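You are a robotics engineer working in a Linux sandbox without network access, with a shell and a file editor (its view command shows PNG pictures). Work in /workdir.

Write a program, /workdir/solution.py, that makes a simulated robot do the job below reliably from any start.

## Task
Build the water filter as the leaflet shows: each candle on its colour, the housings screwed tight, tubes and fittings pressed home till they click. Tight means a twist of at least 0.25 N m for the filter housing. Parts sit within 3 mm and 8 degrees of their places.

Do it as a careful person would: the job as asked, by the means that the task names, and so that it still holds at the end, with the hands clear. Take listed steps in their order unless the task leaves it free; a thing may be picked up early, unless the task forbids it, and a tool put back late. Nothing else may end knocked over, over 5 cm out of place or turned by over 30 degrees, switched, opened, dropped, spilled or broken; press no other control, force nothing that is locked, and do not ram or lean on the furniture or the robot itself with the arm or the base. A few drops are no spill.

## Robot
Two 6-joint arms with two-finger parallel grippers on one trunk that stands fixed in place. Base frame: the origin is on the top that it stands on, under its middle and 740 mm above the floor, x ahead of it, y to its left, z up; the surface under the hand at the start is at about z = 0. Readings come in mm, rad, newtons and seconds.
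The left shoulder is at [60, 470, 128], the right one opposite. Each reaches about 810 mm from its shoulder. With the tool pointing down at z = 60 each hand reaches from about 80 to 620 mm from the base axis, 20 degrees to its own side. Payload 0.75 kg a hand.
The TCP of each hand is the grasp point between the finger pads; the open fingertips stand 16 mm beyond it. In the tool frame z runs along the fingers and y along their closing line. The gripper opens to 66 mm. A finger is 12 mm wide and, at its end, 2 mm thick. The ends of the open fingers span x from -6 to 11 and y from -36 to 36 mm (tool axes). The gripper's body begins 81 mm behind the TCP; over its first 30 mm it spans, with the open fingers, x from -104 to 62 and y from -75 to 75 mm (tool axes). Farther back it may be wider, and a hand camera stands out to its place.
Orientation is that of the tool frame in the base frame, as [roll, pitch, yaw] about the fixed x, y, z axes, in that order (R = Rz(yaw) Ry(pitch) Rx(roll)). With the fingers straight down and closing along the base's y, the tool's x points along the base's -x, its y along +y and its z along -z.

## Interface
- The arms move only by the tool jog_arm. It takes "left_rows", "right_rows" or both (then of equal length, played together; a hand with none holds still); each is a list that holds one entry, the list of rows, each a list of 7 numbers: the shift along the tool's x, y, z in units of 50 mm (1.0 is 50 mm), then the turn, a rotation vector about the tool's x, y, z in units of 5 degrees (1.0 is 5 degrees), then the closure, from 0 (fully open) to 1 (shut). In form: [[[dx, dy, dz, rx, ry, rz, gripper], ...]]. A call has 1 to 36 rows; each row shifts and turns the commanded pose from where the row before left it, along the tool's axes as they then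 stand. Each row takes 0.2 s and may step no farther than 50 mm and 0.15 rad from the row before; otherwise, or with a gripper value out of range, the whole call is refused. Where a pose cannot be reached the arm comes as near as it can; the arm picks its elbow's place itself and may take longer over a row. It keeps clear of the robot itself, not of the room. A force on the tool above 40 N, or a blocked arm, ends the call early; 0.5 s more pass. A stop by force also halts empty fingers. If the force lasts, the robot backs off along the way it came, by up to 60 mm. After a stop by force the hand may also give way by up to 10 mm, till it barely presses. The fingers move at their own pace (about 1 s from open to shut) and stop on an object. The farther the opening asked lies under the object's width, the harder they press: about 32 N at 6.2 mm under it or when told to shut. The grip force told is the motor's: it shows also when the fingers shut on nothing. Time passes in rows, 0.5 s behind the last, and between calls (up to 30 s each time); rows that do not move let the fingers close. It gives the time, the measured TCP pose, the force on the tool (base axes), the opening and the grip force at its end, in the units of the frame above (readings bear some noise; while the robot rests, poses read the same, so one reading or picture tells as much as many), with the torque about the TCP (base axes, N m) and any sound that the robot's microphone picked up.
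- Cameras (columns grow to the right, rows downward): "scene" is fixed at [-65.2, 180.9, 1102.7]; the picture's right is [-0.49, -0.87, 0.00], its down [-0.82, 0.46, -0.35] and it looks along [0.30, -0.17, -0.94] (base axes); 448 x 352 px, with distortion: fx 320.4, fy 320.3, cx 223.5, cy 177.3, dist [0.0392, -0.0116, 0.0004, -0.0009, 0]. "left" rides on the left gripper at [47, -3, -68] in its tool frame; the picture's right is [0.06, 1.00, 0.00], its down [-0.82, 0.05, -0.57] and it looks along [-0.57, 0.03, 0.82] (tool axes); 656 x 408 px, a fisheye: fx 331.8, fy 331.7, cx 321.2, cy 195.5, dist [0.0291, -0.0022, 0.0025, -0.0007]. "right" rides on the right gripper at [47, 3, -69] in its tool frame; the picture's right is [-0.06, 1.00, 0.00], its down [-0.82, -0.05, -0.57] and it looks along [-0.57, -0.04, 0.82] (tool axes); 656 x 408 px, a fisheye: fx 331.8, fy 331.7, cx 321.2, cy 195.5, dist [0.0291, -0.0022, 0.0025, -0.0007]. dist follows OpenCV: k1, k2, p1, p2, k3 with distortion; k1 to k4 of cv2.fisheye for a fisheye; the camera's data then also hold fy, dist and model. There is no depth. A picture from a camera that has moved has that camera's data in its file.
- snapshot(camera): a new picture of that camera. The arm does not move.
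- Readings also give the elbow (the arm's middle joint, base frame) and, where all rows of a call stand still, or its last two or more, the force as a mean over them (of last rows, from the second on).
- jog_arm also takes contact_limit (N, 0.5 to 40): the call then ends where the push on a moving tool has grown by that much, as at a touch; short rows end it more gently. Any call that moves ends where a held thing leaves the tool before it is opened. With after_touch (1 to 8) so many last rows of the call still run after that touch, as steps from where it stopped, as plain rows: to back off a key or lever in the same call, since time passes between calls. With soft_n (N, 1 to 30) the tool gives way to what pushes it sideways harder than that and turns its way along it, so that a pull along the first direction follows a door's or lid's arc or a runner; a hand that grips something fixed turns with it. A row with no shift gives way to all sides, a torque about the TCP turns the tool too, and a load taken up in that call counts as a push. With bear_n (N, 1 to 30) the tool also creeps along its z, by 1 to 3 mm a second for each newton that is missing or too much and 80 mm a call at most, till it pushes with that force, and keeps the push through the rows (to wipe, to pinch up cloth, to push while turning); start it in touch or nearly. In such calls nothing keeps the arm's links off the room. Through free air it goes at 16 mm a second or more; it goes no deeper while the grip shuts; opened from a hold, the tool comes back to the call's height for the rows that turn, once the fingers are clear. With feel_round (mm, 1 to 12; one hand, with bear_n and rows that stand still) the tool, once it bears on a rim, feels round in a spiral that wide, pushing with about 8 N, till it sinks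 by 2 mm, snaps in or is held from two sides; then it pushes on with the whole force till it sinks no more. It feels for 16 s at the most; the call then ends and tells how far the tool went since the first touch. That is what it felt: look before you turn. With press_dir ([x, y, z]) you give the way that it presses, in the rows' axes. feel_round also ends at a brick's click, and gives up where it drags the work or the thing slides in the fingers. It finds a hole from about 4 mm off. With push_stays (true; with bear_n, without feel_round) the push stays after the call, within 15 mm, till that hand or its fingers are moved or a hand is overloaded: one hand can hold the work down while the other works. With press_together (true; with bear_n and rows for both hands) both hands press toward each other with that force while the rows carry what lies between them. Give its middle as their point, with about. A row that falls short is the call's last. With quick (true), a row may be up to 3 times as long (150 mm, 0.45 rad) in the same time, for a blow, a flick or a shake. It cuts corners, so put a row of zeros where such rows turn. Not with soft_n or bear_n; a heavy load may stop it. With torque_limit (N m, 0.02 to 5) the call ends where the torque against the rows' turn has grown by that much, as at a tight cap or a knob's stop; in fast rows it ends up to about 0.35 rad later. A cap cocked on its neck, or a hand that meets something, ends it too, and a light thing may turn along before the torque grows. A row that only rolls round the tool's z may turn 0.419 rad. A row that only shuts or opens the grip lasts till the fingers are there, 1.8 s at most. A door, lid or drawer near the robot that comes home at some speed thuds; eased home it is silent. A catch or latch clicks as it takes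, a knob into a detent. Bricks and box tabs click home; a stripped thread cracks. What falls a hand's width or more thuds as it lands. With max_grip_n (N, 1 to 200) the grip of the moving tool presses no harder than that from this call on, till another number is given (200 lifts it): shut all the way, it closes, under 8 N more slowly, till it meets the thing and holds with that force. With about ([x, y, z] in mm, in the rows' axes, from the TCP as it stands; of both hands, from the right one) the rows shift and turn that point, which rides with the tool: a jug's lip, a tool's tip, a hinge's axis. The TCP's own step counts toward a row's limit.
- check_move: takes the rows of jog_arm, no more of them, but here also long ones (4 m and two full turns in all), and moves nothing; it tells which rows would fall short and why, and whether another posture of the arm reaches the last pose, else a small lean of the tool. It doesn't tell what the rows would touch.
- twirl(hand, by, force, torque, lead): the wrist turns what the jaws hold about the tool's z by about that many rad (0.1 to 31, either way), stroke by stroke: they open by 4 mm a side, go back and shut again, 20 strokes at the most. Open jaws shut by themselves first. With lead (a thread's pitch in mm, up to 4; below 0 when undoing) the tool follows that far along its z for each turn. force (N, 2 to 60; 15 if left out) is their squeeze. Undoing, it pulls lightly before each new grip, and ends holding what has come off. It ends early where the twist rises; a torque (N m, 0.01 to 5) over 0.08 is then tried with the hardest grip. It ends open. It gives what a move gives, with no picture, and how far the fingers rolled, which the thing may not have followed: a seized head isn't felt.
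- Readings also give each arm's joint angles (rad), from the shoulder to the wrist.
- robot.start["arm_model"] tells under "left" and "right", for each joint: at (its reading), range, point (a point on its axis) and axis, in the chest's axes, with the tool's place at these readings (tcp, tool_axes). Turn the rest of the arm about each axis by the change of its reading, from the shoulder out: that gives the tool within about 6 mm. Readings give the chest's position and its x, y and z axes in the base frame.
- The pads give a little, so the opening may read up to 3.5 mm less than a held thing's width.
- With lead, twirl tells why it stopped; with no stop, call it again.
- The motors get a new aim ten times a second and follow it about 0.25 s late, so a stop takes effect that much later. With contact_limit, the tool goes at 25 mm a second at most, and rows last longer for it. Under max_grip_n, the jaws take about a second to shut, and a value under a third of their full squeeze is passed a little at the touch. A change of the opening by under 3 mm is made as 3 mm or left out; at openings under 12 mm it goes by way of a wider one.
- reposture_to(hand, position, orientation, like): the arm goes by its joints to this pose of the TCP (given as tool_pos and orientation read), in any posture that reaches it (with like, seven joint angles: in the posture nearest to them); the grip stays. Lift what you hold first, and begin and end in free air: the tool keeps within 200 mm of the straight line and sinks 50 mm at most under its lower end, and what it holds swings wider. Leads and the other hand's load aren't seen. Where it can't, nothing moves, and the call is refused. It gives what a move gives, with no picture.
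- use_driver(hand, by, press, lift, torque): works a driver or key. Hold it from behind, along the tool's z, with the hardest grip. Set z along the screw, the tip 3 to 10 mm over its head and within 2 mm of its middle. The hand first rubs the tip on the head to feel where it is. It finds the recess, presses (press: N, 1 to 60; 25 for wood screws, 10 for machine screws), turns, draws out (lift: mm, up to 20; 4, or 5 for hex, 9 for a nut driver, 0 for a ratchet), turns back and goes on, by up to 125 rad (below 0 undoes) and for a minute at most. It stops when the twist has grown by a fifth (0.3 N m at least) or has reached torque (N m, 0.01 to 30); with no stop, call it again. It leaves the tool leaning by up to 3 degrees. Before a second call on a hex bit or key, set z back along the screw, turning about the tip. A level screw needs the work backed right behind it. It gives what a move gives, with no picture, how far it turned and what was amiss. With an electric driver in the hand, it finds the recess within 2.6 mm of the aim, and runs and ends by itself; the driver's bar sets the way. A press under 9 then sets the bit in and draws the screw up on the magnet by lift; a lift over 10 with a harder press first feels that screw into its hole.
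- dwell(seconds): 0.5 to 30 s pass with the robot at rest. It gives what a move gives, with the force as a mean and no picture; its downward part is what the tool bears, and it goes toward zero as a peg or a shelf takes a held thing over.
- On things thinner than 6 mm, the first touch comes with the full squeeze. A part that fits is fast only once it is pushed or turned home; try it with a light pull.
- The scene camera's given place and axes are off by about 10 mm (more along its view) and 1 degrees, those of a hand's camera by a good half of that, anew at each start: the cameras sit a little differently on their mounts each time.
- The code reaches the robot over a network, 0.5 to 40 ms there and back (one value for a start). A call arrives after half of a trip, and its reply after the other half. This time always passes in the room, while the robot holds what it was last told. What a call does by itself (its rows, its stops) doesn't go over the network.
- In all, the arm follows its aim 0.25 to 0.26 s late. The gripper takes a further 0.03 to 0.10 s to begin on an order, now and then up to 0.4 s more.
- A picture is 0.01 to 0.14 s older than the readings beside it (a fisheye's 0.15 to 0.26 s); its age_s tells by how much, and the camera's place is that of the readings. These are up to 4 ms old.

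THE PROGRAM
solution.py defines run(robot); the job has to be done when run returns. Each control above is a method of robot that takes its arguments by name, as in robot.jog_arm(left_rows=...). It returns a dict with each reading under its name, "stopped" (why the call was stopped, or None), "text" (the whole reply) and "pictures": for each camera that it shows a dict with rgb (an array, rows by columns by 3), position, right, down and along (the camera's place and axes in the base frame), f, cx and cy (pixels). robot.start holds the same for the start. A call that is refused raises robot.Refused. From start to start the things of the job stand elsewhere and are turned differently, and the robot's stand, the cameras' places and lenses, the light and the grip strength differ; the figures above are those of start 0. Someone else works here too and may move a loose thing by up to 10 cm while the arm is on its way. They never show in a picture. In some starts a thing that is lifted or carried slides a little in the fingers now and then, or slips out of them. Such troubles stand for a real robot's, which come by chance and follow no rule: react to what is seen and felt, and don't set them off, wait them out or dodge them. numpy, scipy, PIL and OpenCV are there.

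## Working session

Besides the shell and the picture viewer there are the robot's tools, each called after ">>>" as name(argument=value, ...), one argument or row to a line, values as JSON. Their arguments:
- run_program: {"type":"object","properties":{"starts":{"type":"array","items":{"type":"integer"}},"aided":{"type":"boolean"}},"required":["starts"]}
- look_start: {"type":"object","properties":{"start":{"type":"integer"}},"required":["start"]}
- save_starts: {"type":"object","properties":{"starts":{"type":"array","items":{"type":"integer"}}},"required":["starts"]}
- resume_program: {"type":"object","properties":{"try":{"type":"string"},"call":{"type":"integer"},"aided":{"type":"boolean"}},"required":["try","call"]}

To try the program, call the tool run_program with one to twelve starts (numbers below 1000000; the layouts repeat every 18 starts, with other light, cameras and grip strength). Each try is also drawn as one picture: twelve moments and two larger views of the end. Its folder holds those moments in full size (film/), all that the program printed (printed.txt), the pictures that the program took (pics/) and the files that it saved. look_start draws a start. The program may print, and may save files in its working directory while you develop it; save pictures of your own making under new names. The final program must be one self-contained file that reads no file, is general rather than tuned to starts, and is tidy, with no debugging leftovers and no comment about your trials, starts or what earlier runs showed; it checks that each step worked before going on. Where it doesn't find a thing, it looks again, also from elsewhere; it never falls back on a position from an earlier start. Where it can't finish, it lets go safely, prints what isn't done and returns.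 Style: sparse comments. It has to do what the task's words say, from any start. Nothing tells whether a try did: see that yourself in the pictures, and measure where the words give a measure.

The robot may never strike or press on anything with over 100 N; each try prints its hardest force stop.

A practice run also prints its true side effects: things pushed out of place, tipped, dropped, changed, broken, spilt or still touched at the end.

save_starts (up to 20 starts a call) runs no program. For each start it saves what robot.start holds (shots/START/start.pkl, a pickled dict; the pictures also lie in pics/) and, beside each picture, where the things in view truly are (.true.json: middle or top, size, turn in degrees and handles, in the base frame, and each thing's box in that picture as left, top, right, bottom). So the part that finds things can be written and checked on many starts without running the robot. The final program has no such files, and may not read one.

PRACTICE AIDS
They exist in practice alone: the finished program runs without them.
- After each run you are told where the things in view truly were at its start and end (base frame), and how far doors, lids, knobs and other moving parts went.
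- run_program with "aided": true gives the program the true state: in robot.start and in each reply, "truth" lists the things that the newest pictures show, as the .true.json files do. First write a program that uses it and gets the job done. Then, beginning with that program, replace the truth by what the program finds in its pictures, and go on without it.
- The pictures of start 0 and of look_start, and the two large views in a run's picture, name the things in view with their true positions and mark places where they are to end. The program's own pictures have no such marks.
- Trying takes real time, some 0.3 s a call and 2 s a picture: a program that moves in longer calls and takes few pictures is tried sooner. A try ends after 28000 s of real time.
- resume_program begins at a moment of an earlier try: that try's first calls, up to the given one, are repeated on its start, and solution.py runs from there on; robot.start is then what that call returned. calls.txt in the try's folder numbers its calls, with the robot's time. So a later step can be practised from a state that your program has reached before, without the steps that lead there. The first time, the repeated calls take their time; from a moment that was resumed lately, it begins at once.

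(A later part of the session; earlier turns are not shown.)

View /workdir/v/a.png

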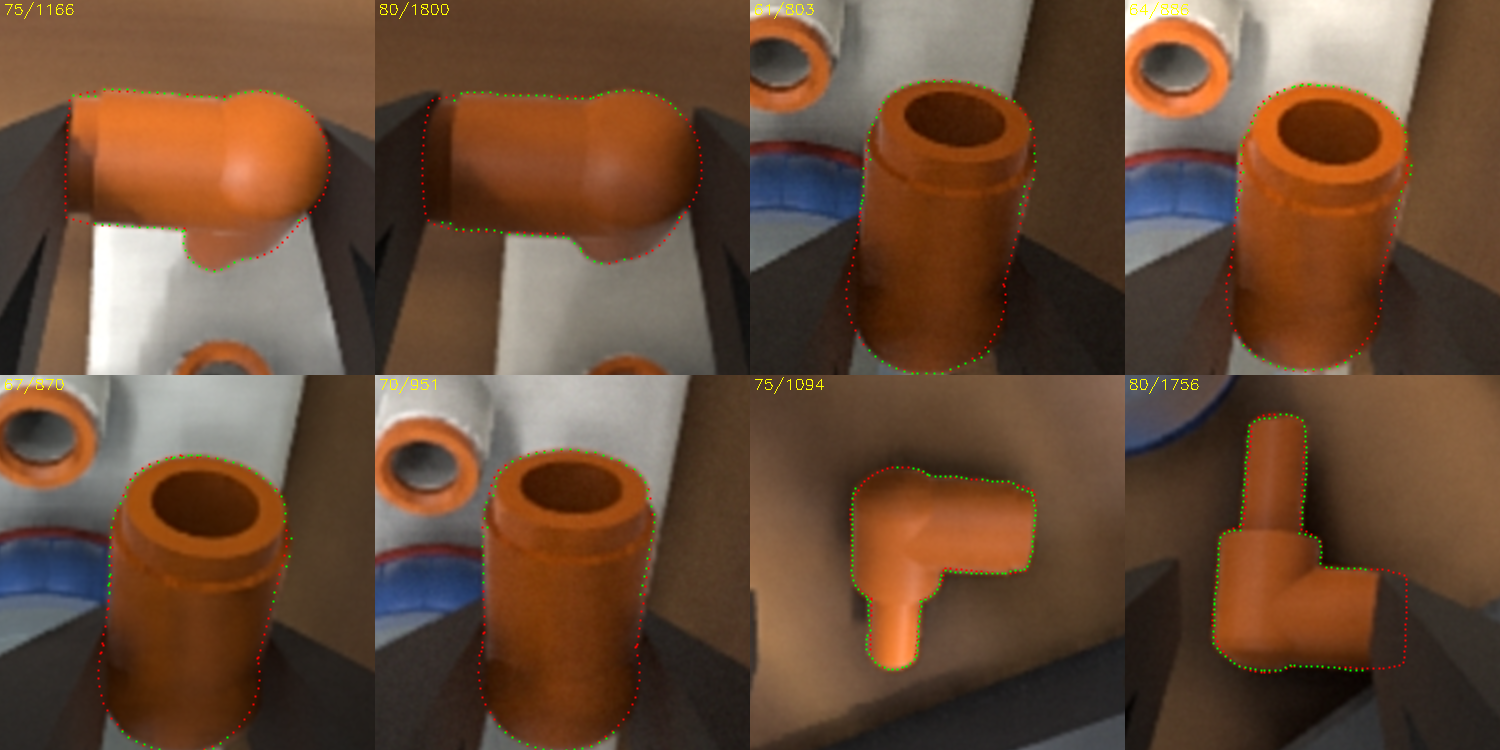

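```bash
cd /workdir && ls && wc -l src/*.py && cat src/b_kit.py
```

```text
F.pkl
G.pkl
a.txt
b.txt
ba.py
base.py
bed.py
bias.py
build.py
col.py
crop.py
det.py
dev.py
dry.py
ds.py
e1.py
e2.py
e3.py
e4.py
e5.py
e6.py
e7.py
e8.py
e9.py
ed.py
ent.py
ev.py
ev029.pkl
exp.py
exp2.py
exp_drop.py
exp_mech.py
fallen.py
fin.py
fr.pkl
fr.py
fr2.py
fr3.py
fr4.py
geo.py
hd.py
hobs.pkl
hs.py
idx.pkl
idx.py
lg.py
mont.py
moved.py
noway1.pkl
noway2.pkl
nw.py
off.py
pics
plot.py
poses.pkl
poses2.pkl
ra.py
ra2.py
ra3.py
rg.py
rn.py
rs.py
rt.py
runs
sec.py
sh.py
shape.py
shots
smoke.py
sol.py
solution.py
src
src_025
src_027
src_028
src_029
src_030
src_031
start0
t1.py
t10.py
t11.py
t12.py
t13.py
t14.py
t15.py
t16.py
t17.py
t18.py
t19.py
t2.py
t20.py
t21.py
t3.py
t4.py
t5.py
t6.py
t7.py
t8.py
t9.py
tb.py
tr.py
v
vis.py
   399 src/a_vision.py
   233 src/b_kit.py
   208 src/c_arm.py
    95 src/d_calib.py
   376 src/e_room.py
   817 src/f_job.py
  2128 total


# ---------------------------------------------------------------- the kit

PLATE, DISC, COLLET = 30., 44., 47.8
NEAR_ROW, LEAFLET = -66.9, 425.
IN_TRAY, FLAT = ('tube', 'gauge', 'elbow'), ('tube', 'elbow')
BOSSES = {'cream': 90., 'black': 0., 'green': -90.}
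COLLETS = [(NEAR_ROW, y, 'blue') for y in (70, 20, -20, -70)] + [(NEAR_ROW, 120, 'black'), (0, 147.9, 'orange')]
HEAD_POSTS = ([(0, y, 23.5, PLATE, DISC) for y in BOSSES.values()] + [(0, y, 6, DISC, 56) for y in BOSSES.values()] +
              [(x, y, 8, PLATE, COLLET) for x, y, _ in COLLETS] + [(0, -147.9, 8, PLATE, COLLET), (NEAR_ROW, -120, 3, PLATE, 46)])
PLATE_POSTS = [(x, y, 24, -9, PLATE - 3) for x in (-68, -25, 18) for y in np.linspace(-148, 148, 11)]


def plate_sides(z, colour):
    x0, x1, y = -89.9, 39.33, 169.7
    sides = [([x0, -y + 6, z], [x0, y - 6, z], [-1, 0, 0], 60), ([x1, -y + 6, z], [x1, y - 6, z], [1, 0, 0], 60),
             ([x0 + 6, y, z], [x1 - 6, y, z], [0, 1, 0], 30), ([x0 + 6, -y, z], [x1 - 6, -y, z], [0, -1, 0], 30)]
    return [line(*side, colour, 'wood') for side in sides]


def head_model(eye):
    edges = [circle([0, y, DISC], 19.9, 48, colour, 'grey') for colour, y in BOSSES.items()]
    for x, y, colour in COLLETS:
        edges.append(far(circle([x, y, COLLET], 7.88, 28, colour, 'grey'), eye, .1))
        edges.append(near(circle([x, y, 45.5], 7.93, 28, colour, 'grey'), eye, .1))
    edges.append(far(circle([0, -147.9, COLLET], 5.2, 30, 'grey', 'dark', hole=True), eye, .1))
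    return edges + [far(side, eye, 0) for side in plate_sides(28.17, 'white')] + [near(side, eye) for side in plate_sides(6.5, 'grey')]


def ring_model(eye):
    return flanks(circle([0, 0, 2], 26.2, 60, None).points, 2, eye, 'red')


def candle_model(colour):
    return lambda eye: [far(circle([0, 0, 75], 19.1, 60, 'white'), eye, 0), near(circle([0, 0, 70.2], 18.8, 60, None, colour), eye, .1),
                        circle([0, 0, 75], 6.3, 30, 'white', hole=True), *flanks(post(10, 66, 16), 18.5, eye, colour),
                        near(circle([0, 0, 5], 18.5, 60, colour), eye, .08)]


DOME = lathe((27.15, 18), (27.15, 88.3), (25.2, 92.7), (18.3, 96.8), (12.8, 99.2))
BUNG_CAP = lathe((12, 8.9), (12, 16), (11.6, 17))
KNOB = np.r_[lathe((14, 1), (14, 15.5), n=10), lathe((11, 19))]
BARREL = shift(z=33.3) @ turn('x', -90)
ELBOW = [lathe((8.1, 21.5), (8.3, 33), (8, 35.2), (7.2, 37.2), (5.9, 38.9), (4.2, 40.2), (2.1, 41)),
         apply(BARREL, lathe((8, 0), (8, 18.2), (7, 22.4)))]
COLLAR = lathe((8.15, 18), (8.15, 33.6), (4.5, 36.9))
HOOK = np.r_[bend(26, 135, 26, 180, 90, 12), bend(38.5, 135, 26, 90, 0, 12), post(132, 125, 3, y=64.5)]


def tube_path(foot):
    return np.r_[[[0, 25, foot]], bend(14.6, 38.4, 10.4, 0, 90, 5), bend(-14.6, 38.4, 10.4, 90, 180, 5), [[0, -25, foot]]]


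def bowl_model(eye):
    glass = outline([DOME], eye, 2, None)
    return [keep(glass, glass.points[:, 2] > 19), far(circle([0, 0, 14.15], 27.6, 90, 'blue', hole=True), eye, -.15)]


def housing_model(eye):
    return [near(circle([0, 0, 0], 28.2, 90, 'blue'), eye, .02), *bowl_model(eye)]


def knob_model(eye):
    """The knob's glossy side mirrors the ground, so only its top rim can be trusted."""
    edge = outline([KNOB], eye, .7, 'petrol')
    return [keep(edge, edge.points[:, 2] > 12)]


def gauge_model(eye):
    return [circle([0, 0, 42], 18.3, 90, 'white', 'dark'), near(circle([0, 0, 26.7], 20, 60, None), eye, .05)]


def mouth_model(eye):
    return [circle([0, 0, 22.4], 4.7, 24, None, hole=True)] if unit(eye - 22.4 * UP)[2] > .3 else []


def elbow_model(eye):
    return [outline(ELBOW, eye, .9, 'amber'), *placed(mouth_model, BARREL)(eye)]


def shoulder_model(eye):
    """The spout is a mirror: what faces upward stands out best, which is the shoulder of its collar and its hook."""
    edge, toward = outline([COLLAR[60:]], eye, .7, 'grey'), unit(eye * [1, 1, 0])
    beside = np.abs(edge.points @ np.cross(UP, toward)) > 5.3
    return [keep(edge, beside | (edge.points @ toward > 0)), near(circle([0, 0, 36.9], 4.5, 30, None), eye, .2)]


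def spout_model(eye):
    return shoulder_model(eye) + flanks(HOOK, 4, eye, None)


def spout_foot_model(eye):
    edge = outline([COLLAR, lathe((3.55, -1.9), (4.45, -1), (4.5, 60))], eye, 1., None)
    return shoulder_model(eye) + [keep(edge, edge.points[:, 2] < 32.6)]


def disc(outer, inner=0.):
    return lambda x, y: np.maximum(np.hypot(x, y) - outer, inner - np.hypot(x, y) if inner else -outer)


def bar(y0, y1, radius):
    return lambda x, y: np.hypot(x, y - np.clip(y, y0, y1)) - radius


def cloud(points, radius):
    return [(x, y, radius, z - radius, z + radius) for x, y, z in points]


# A part's frame lies at the middle of its foot. model: its edges as it stands; whole: those with its stem free. rest: its pose
# where it is kept. mark: the material, the height and the shape of its top; yaws: the turns of that shape that differ; nudges:
# other poses that show much the same top. posts: upright cylinders (x, y, radius, bottom, top) that it fills.
Kind = namedtuple('Kind', 'count model rest mark posts yaws nudges whole', defaults=([0], [], None))
KINDS = {
    'ring': Kind(3, ring_model, shift(z=16), ('red', 2, disc(28.5, 23.8)), [(0, 0, 28, 0, 4)]),
    **{colour + ' candle': Kind(1, candle_model(colour), shift(), ('white', 75, disc(18.5, 5.9)), [(0, 0, 18.5, 0, 75)]) for colour in BOSSES},
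    'bung': Kind(3, body('ochre', 1.1, BUNG_CAP), shift(z=5), ('yellow', 14, disc(12.5)), [(0, 0, 5.5, 0, 9), (0, 0, 12, 9, 17)]),
    'housing': Kind(3, housing_model, shift(), ('glass', 88, disc(27)), [(0, 0, 28, 0, 100)]),
    'tube': Kind(2, body('blue', 1.3, *pipe(tube_path(17.5), 4.75)), shift(z=5), ('blue', 49, bar(-24, 24, 5)),
                 [(0, y, 5, 0 if abs(y) > 20 else 44, 53) for y in np.linspace(-25, 25, 7)], range(-90, 90, 15),
                 [shift(y=8), shift(y=-8)], body('blue', 1., *pipe(tube_path(0), 4.75))),
    'gauge': Kind(1, gauge_model, shift(z=5), ('white', 42, disc(18.3)), [(0, 0, 5, 0, 27), (0, 0, 20, 27, 42)]),
    'elbow': Kind(1, elbow_model, shift(z=4.5) @ turn('x', -4), ('orange', 33, bar(0, 15, 8)),
                  [(0, 0, 5, 0, 21), (0, 0, 8, 21, 41), (0, 15, 8, 25, 41)], range(-180, 180, 30),
                  [shift(y=7) @ turn('z', yaw) @ shift(y=-7) for yaw in (180, 35, -35, 145, -145, 70, -70, 110, -110)]),
    'knob': Kind(1, knob_model, shift(), ('teal', 12, disc(14)), [(0, 0, 13.5, 0, 19)], [0], [turn('z', 12), turn('z', 24)]),
    'spout': Kind(1, shoulder_model, shift(z=5) @ turn('x', -2), None,
                  [(0, 0, 8.5, 0, 35), (0, 0, 5, 35, 135), *cloud(HOOK[::2], 5.5)], whole=spout_foot_model),
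}


def with_underside(model, radius):
    return lambda eye: model(eye) + [circle([0, 0, 0], radius, 20, None)] * bool(unit(eye)[2] < -.25)


def lying_candle_model(colour):
    def model(eye):
        ends = outline([lathe((19, 0), (19, 75))], eye, 2, None)
        return [keep(ends, np.abs(ends.points[:, 2] - 37.5) > 34), *flanks(post(8, 67, 26), 18.5, eye, colour),
                seam(18.8, 4.8, -1, eye, colour), seam(18.8, 70.2, 1, eye, colour)]
    return model


def lying_housing_model(eye):
    edge = outline([DOME, lathe((28.2, 0), (28.2, 14))], eye, 2, None)
    return [keep(edge, edge.points[:, 2] > 19), keep(edge._replace(inner='blue'), edge.points[:, 2] < 13), seam(28, 14.2, 1, eye, 'blue')]


def lying_gauge_model(eye):
    return [outline([lathe((20, 26.7), (20, 42))], eye, 2.5, None)] + gauge_model(eye)[:int(unit(eye - 42 * UP)[2] > .1)]


# How a part looks after a fall. colour, middle: its most telling patch and how far up it that lies; tilts: those to look for;
# rests: those at which it lies still on level ground.
Fallen = namedtuple('Fallen', 'model colour middle tilts rests')
FALLEN = {
    'ring': Fallen(ring_model, 'red', 2, (0, 22, 42), (0,)),
    **{colour + ' candle': Fallen(lying_candle_model(colour), colour, 37.5, (0, 65, 90), (0, 180, 90)) for colour in BOSSES},
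    'bung': Fallen(with_underside(body('ochre', 1.1, BUNG_CAP, lathe((5.8, 0), (5.8, 9))), 5.8), 'yellow', 11, (0, 49, 90, 180), (0, 49, 90, 180)),
    'housing': Fallen(lying_housing_model, 'blue', 7, (0, 70, 90, 110), (0, 90)),
    'tube': Fallen(body('blue', 2., *pipe(tube_path(0), 4.75)), 'blue', 33, (0, 60, 90, 120), (90,)),
    'gauge': Fallen(lying_gauge_model, 'white', 42, (0, 58, 90), (58, 90)),
    'elbow': Fallen(body('orange', 1.3, *ELBOW, lathe((4.6, -1), (4.6, 22))), 'orange', 27, (0, 90, -90), (90,)),
    'knob': Fallen(with_underside(body('petrol', 1., KNOB), 3), 'teal', 9.5, (0, 90, 180), (0, 90, 180)),
}


def merit(found):
    return found.hits - .7 * (found.tried - found.hits)


def fallen_candidates(picture, fallen, tilt, spots):
    """Poses about these spots in which the outline of a fallen part best encloses its colours."""
    steps, matches, guesses = np.array(list(product(range(-24, 25, 3), repeat=2))), {}, []
    for spot, yaw in product(spots, range(0, 360, 15)):
        T, score = upright(spot, yaw) @ turn('y', tilt) @ shift(z=-fallen.middle), np.zeros(len(steps))
        seen = inv(picture.camera) @ T
        for edge, side in product(fallen.model(inv(seen)[:3, 3]), (1, -1)):
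            if edge.inner not in matches:
                matches[edge.inner] = cv2.GaussianBlur(np.float32(tint(picture.img, edge.inner)), (0, 0), 1.5)
            edge = keep(edge, picture.shows(apply(seen, edge.points)))
            u, v = (picture.project(apply(seen, edge.points - 2 * side * edge.outward)).round().astype(int)[:, None] + steps).T
            score += side * matches[edge.inner].take(v * picture.free.shape[1] + u, mode='clip').sum(1)
        pixel = picture.project(apply(inv(picture.camera), spot)) + steps[score.argmax()]
        guesses.append((score.max(), pose(p=picture.on_level(pixel, spot[2]) - spot) @ T))
    return [T for _, T in sorted(guesses, key=lambda guess: -guess[0])[:6]]


def candidates(picture, kind):
    """Poses at which the picture shows the top of such a part."""
    colour, height, shape = kind.mark
    colours, seen, spots = picture.plan_view(kind.rest[2, 3] + height)
    match = (tint(colours, colour) * seen).astype(np.float32)
    x, y = np.meshgrid(*[np.arange(-34., 35, 2)] * 2)
    scores = []
    for yaw in np.radians(kind.yaws):
        gap = shape(x * np.cos(yaw) + y * np.sin(yaw), y * np.cos(yaw) - x * np.sin(yaw))
        inside, beside = gap < 0, (gap > 1) & (gap < 6)
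        beside = beside / np.maximum(np.hypot(x, y), 3) ** 2
        scores.append(cv2.filter2D(match, -1, inside / inside.sum() - beside / beside.sum()))
    best, which, found = np.max(scores, 0), np.argmax(scores, 0), []
    while best.max() > .38 and len(found) < 7:
        peak = np.unravel_index(best.argmax(), best.shape)
        found.append(upright(spots[peak], kind.yaws[which[peak]]) @ pose(kind.rest[:3, :3]) @ shift(z=-height))
        best[np.linalg.norm(spots - spots[peak], axis=-1) < 30] = 0
    return found


def refine(picture, model, T, sigma, reaches=(10, 6, 3, 2), nudges=(), enough=.7):
    return best_fit([(picture, picture.camera, model)], T, sigma, reaches, nudges, enough)


def find_border(pictures, heading, beyond, longest):
    """The nearest straight end of the wooden top toward a heading: a frame with x across it, and its seen length."""
    way, points = turn('z', heading)[:3, 0], []
    for picture in pictures:
        colours, seen, spots = picture.plan_view(0.)
        wood, pale = (seen & (tint(colours, name) > .4) for name in ('wood', 'grey'))
        step = -np.round(way[1::-1]).astype(int)
        ends = wood & ~np.roll(wood, step, (0, 1)) & np.roll(pale, 8 * step, (0, 1)) & (spots @ way > beyond)
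        points.append(spots[ends])
    points, lines = np.concatenate(points), []
    for yaw in heading + np.arange(-25, 25.1, 1):
        x, y, _ = apply(turn('z', -yaw), points).T
        for level in np.unique(np.round(x / 4) * 4):
            along = np.unique(np.round(y[np.abs(x - level) < 4] / 4)) * 4
            if len(along) > 35:
                along = max((along[(along >= first) & (along < first + longest)] for first in along), key=len)
                lines.append((len(along) - .15 * level / np.cos(np.radians(yaw - heading)), yaw, level, along[1], along[-2]))
    if not lines:
        return None, 0
    _, yaw, level, first, last = max(lines)
    return turn('z', yaw) @ shift(level, (first + last) / 2), last - first
```

```bash
cd /workdir && cat build.py ed.py exp_drop.py
```

```text
import sys,glob,base64
s=''.join(open(f).read() for f in sorted(glob.glob('/workdir/src/*.py')))
clean=''.join(l for l in s.splitlines(True) if not l.strip().startswith('log(') and not l.rstrip().endswith('#dev'))
open('/workdir/sol.py','w').write(s+'\ndef log(*a): pass\ndef nt(*a): pass\ndef dg(*a): pass\ndef noway(*a): pass\n')
if len(sys.argv)==1: s=clean
if len(sys.argv)>1:
    s+=open('/workdir/dev.py').read()
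    for f in sys.argv[1:]:
        s+=open(f).read() if f.endswith('.py') else 'STATE = %r\n'%base64.b64encode(open(f,'rb').read())
open('/workdir/solution.py','w').write(s)
A,B,C,D,R,F=['/workdir/src/'+n for n in ('a_vision.py','b_kit.py','c_arm.py','d_calib.py','e_room.py','f_job.py')]
def sub(f,a,b):
    s=open(f).read(); assert s.count(a)==1,(f,s.count(a),a); open(f,'w').write(s.replace(a,b))
def between(f,a,z,b):
    s=open(f).read(); assert s.count(a)==1,(f,s.count(a),a); i=s.index(a); j=s.index(z,i+len(a)) if z else len(s); open(f,'w').write(s[:i]+b+s[j:])
import random
_travel=travel; DROPPED=set(); SHARE=.5
def travel(room,arm,goal,part=None):
    if part is None or part in DROPPED or sys._getframe(1).f_code.co_name not in('hook','enter','cover'): return _travel(room,arm,goal,part)
    DROPPED.add(part)
    if part.name not in FALLEN or random.random()>CHANCE.get(part.sort,0): return _travel(room,arm,goal,part)
    jog=arm.jog
    def cut(rows,**o):
        k=random.randint(1,max(len(rows)-2,1)); return jog(rows[:k]+[r[:6]+[max(0.,1-(part.width+14)/66)] for r in rows[k:k+3]]+[[0.]*6+[max(0.,1-(part.width+14)/66)]]*2,**o)
    arm.jog=cut
    try: _travel(room,arm,goal,part)
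    except Trouble: pass
    finally: del arm.jog
    arm.slack=np.zeros(6); log(' FORCED DROP',arm.robot.n,(arm.tool@part.hold)[:3,3]); arm.grip(0)
    raise Trouble('dropped')
CHANCE=dict(ring=.3,candle=.4,bung=.4,housing=.4,tube=.5,gauge=.7,elbow=.7,knob=.8)
```

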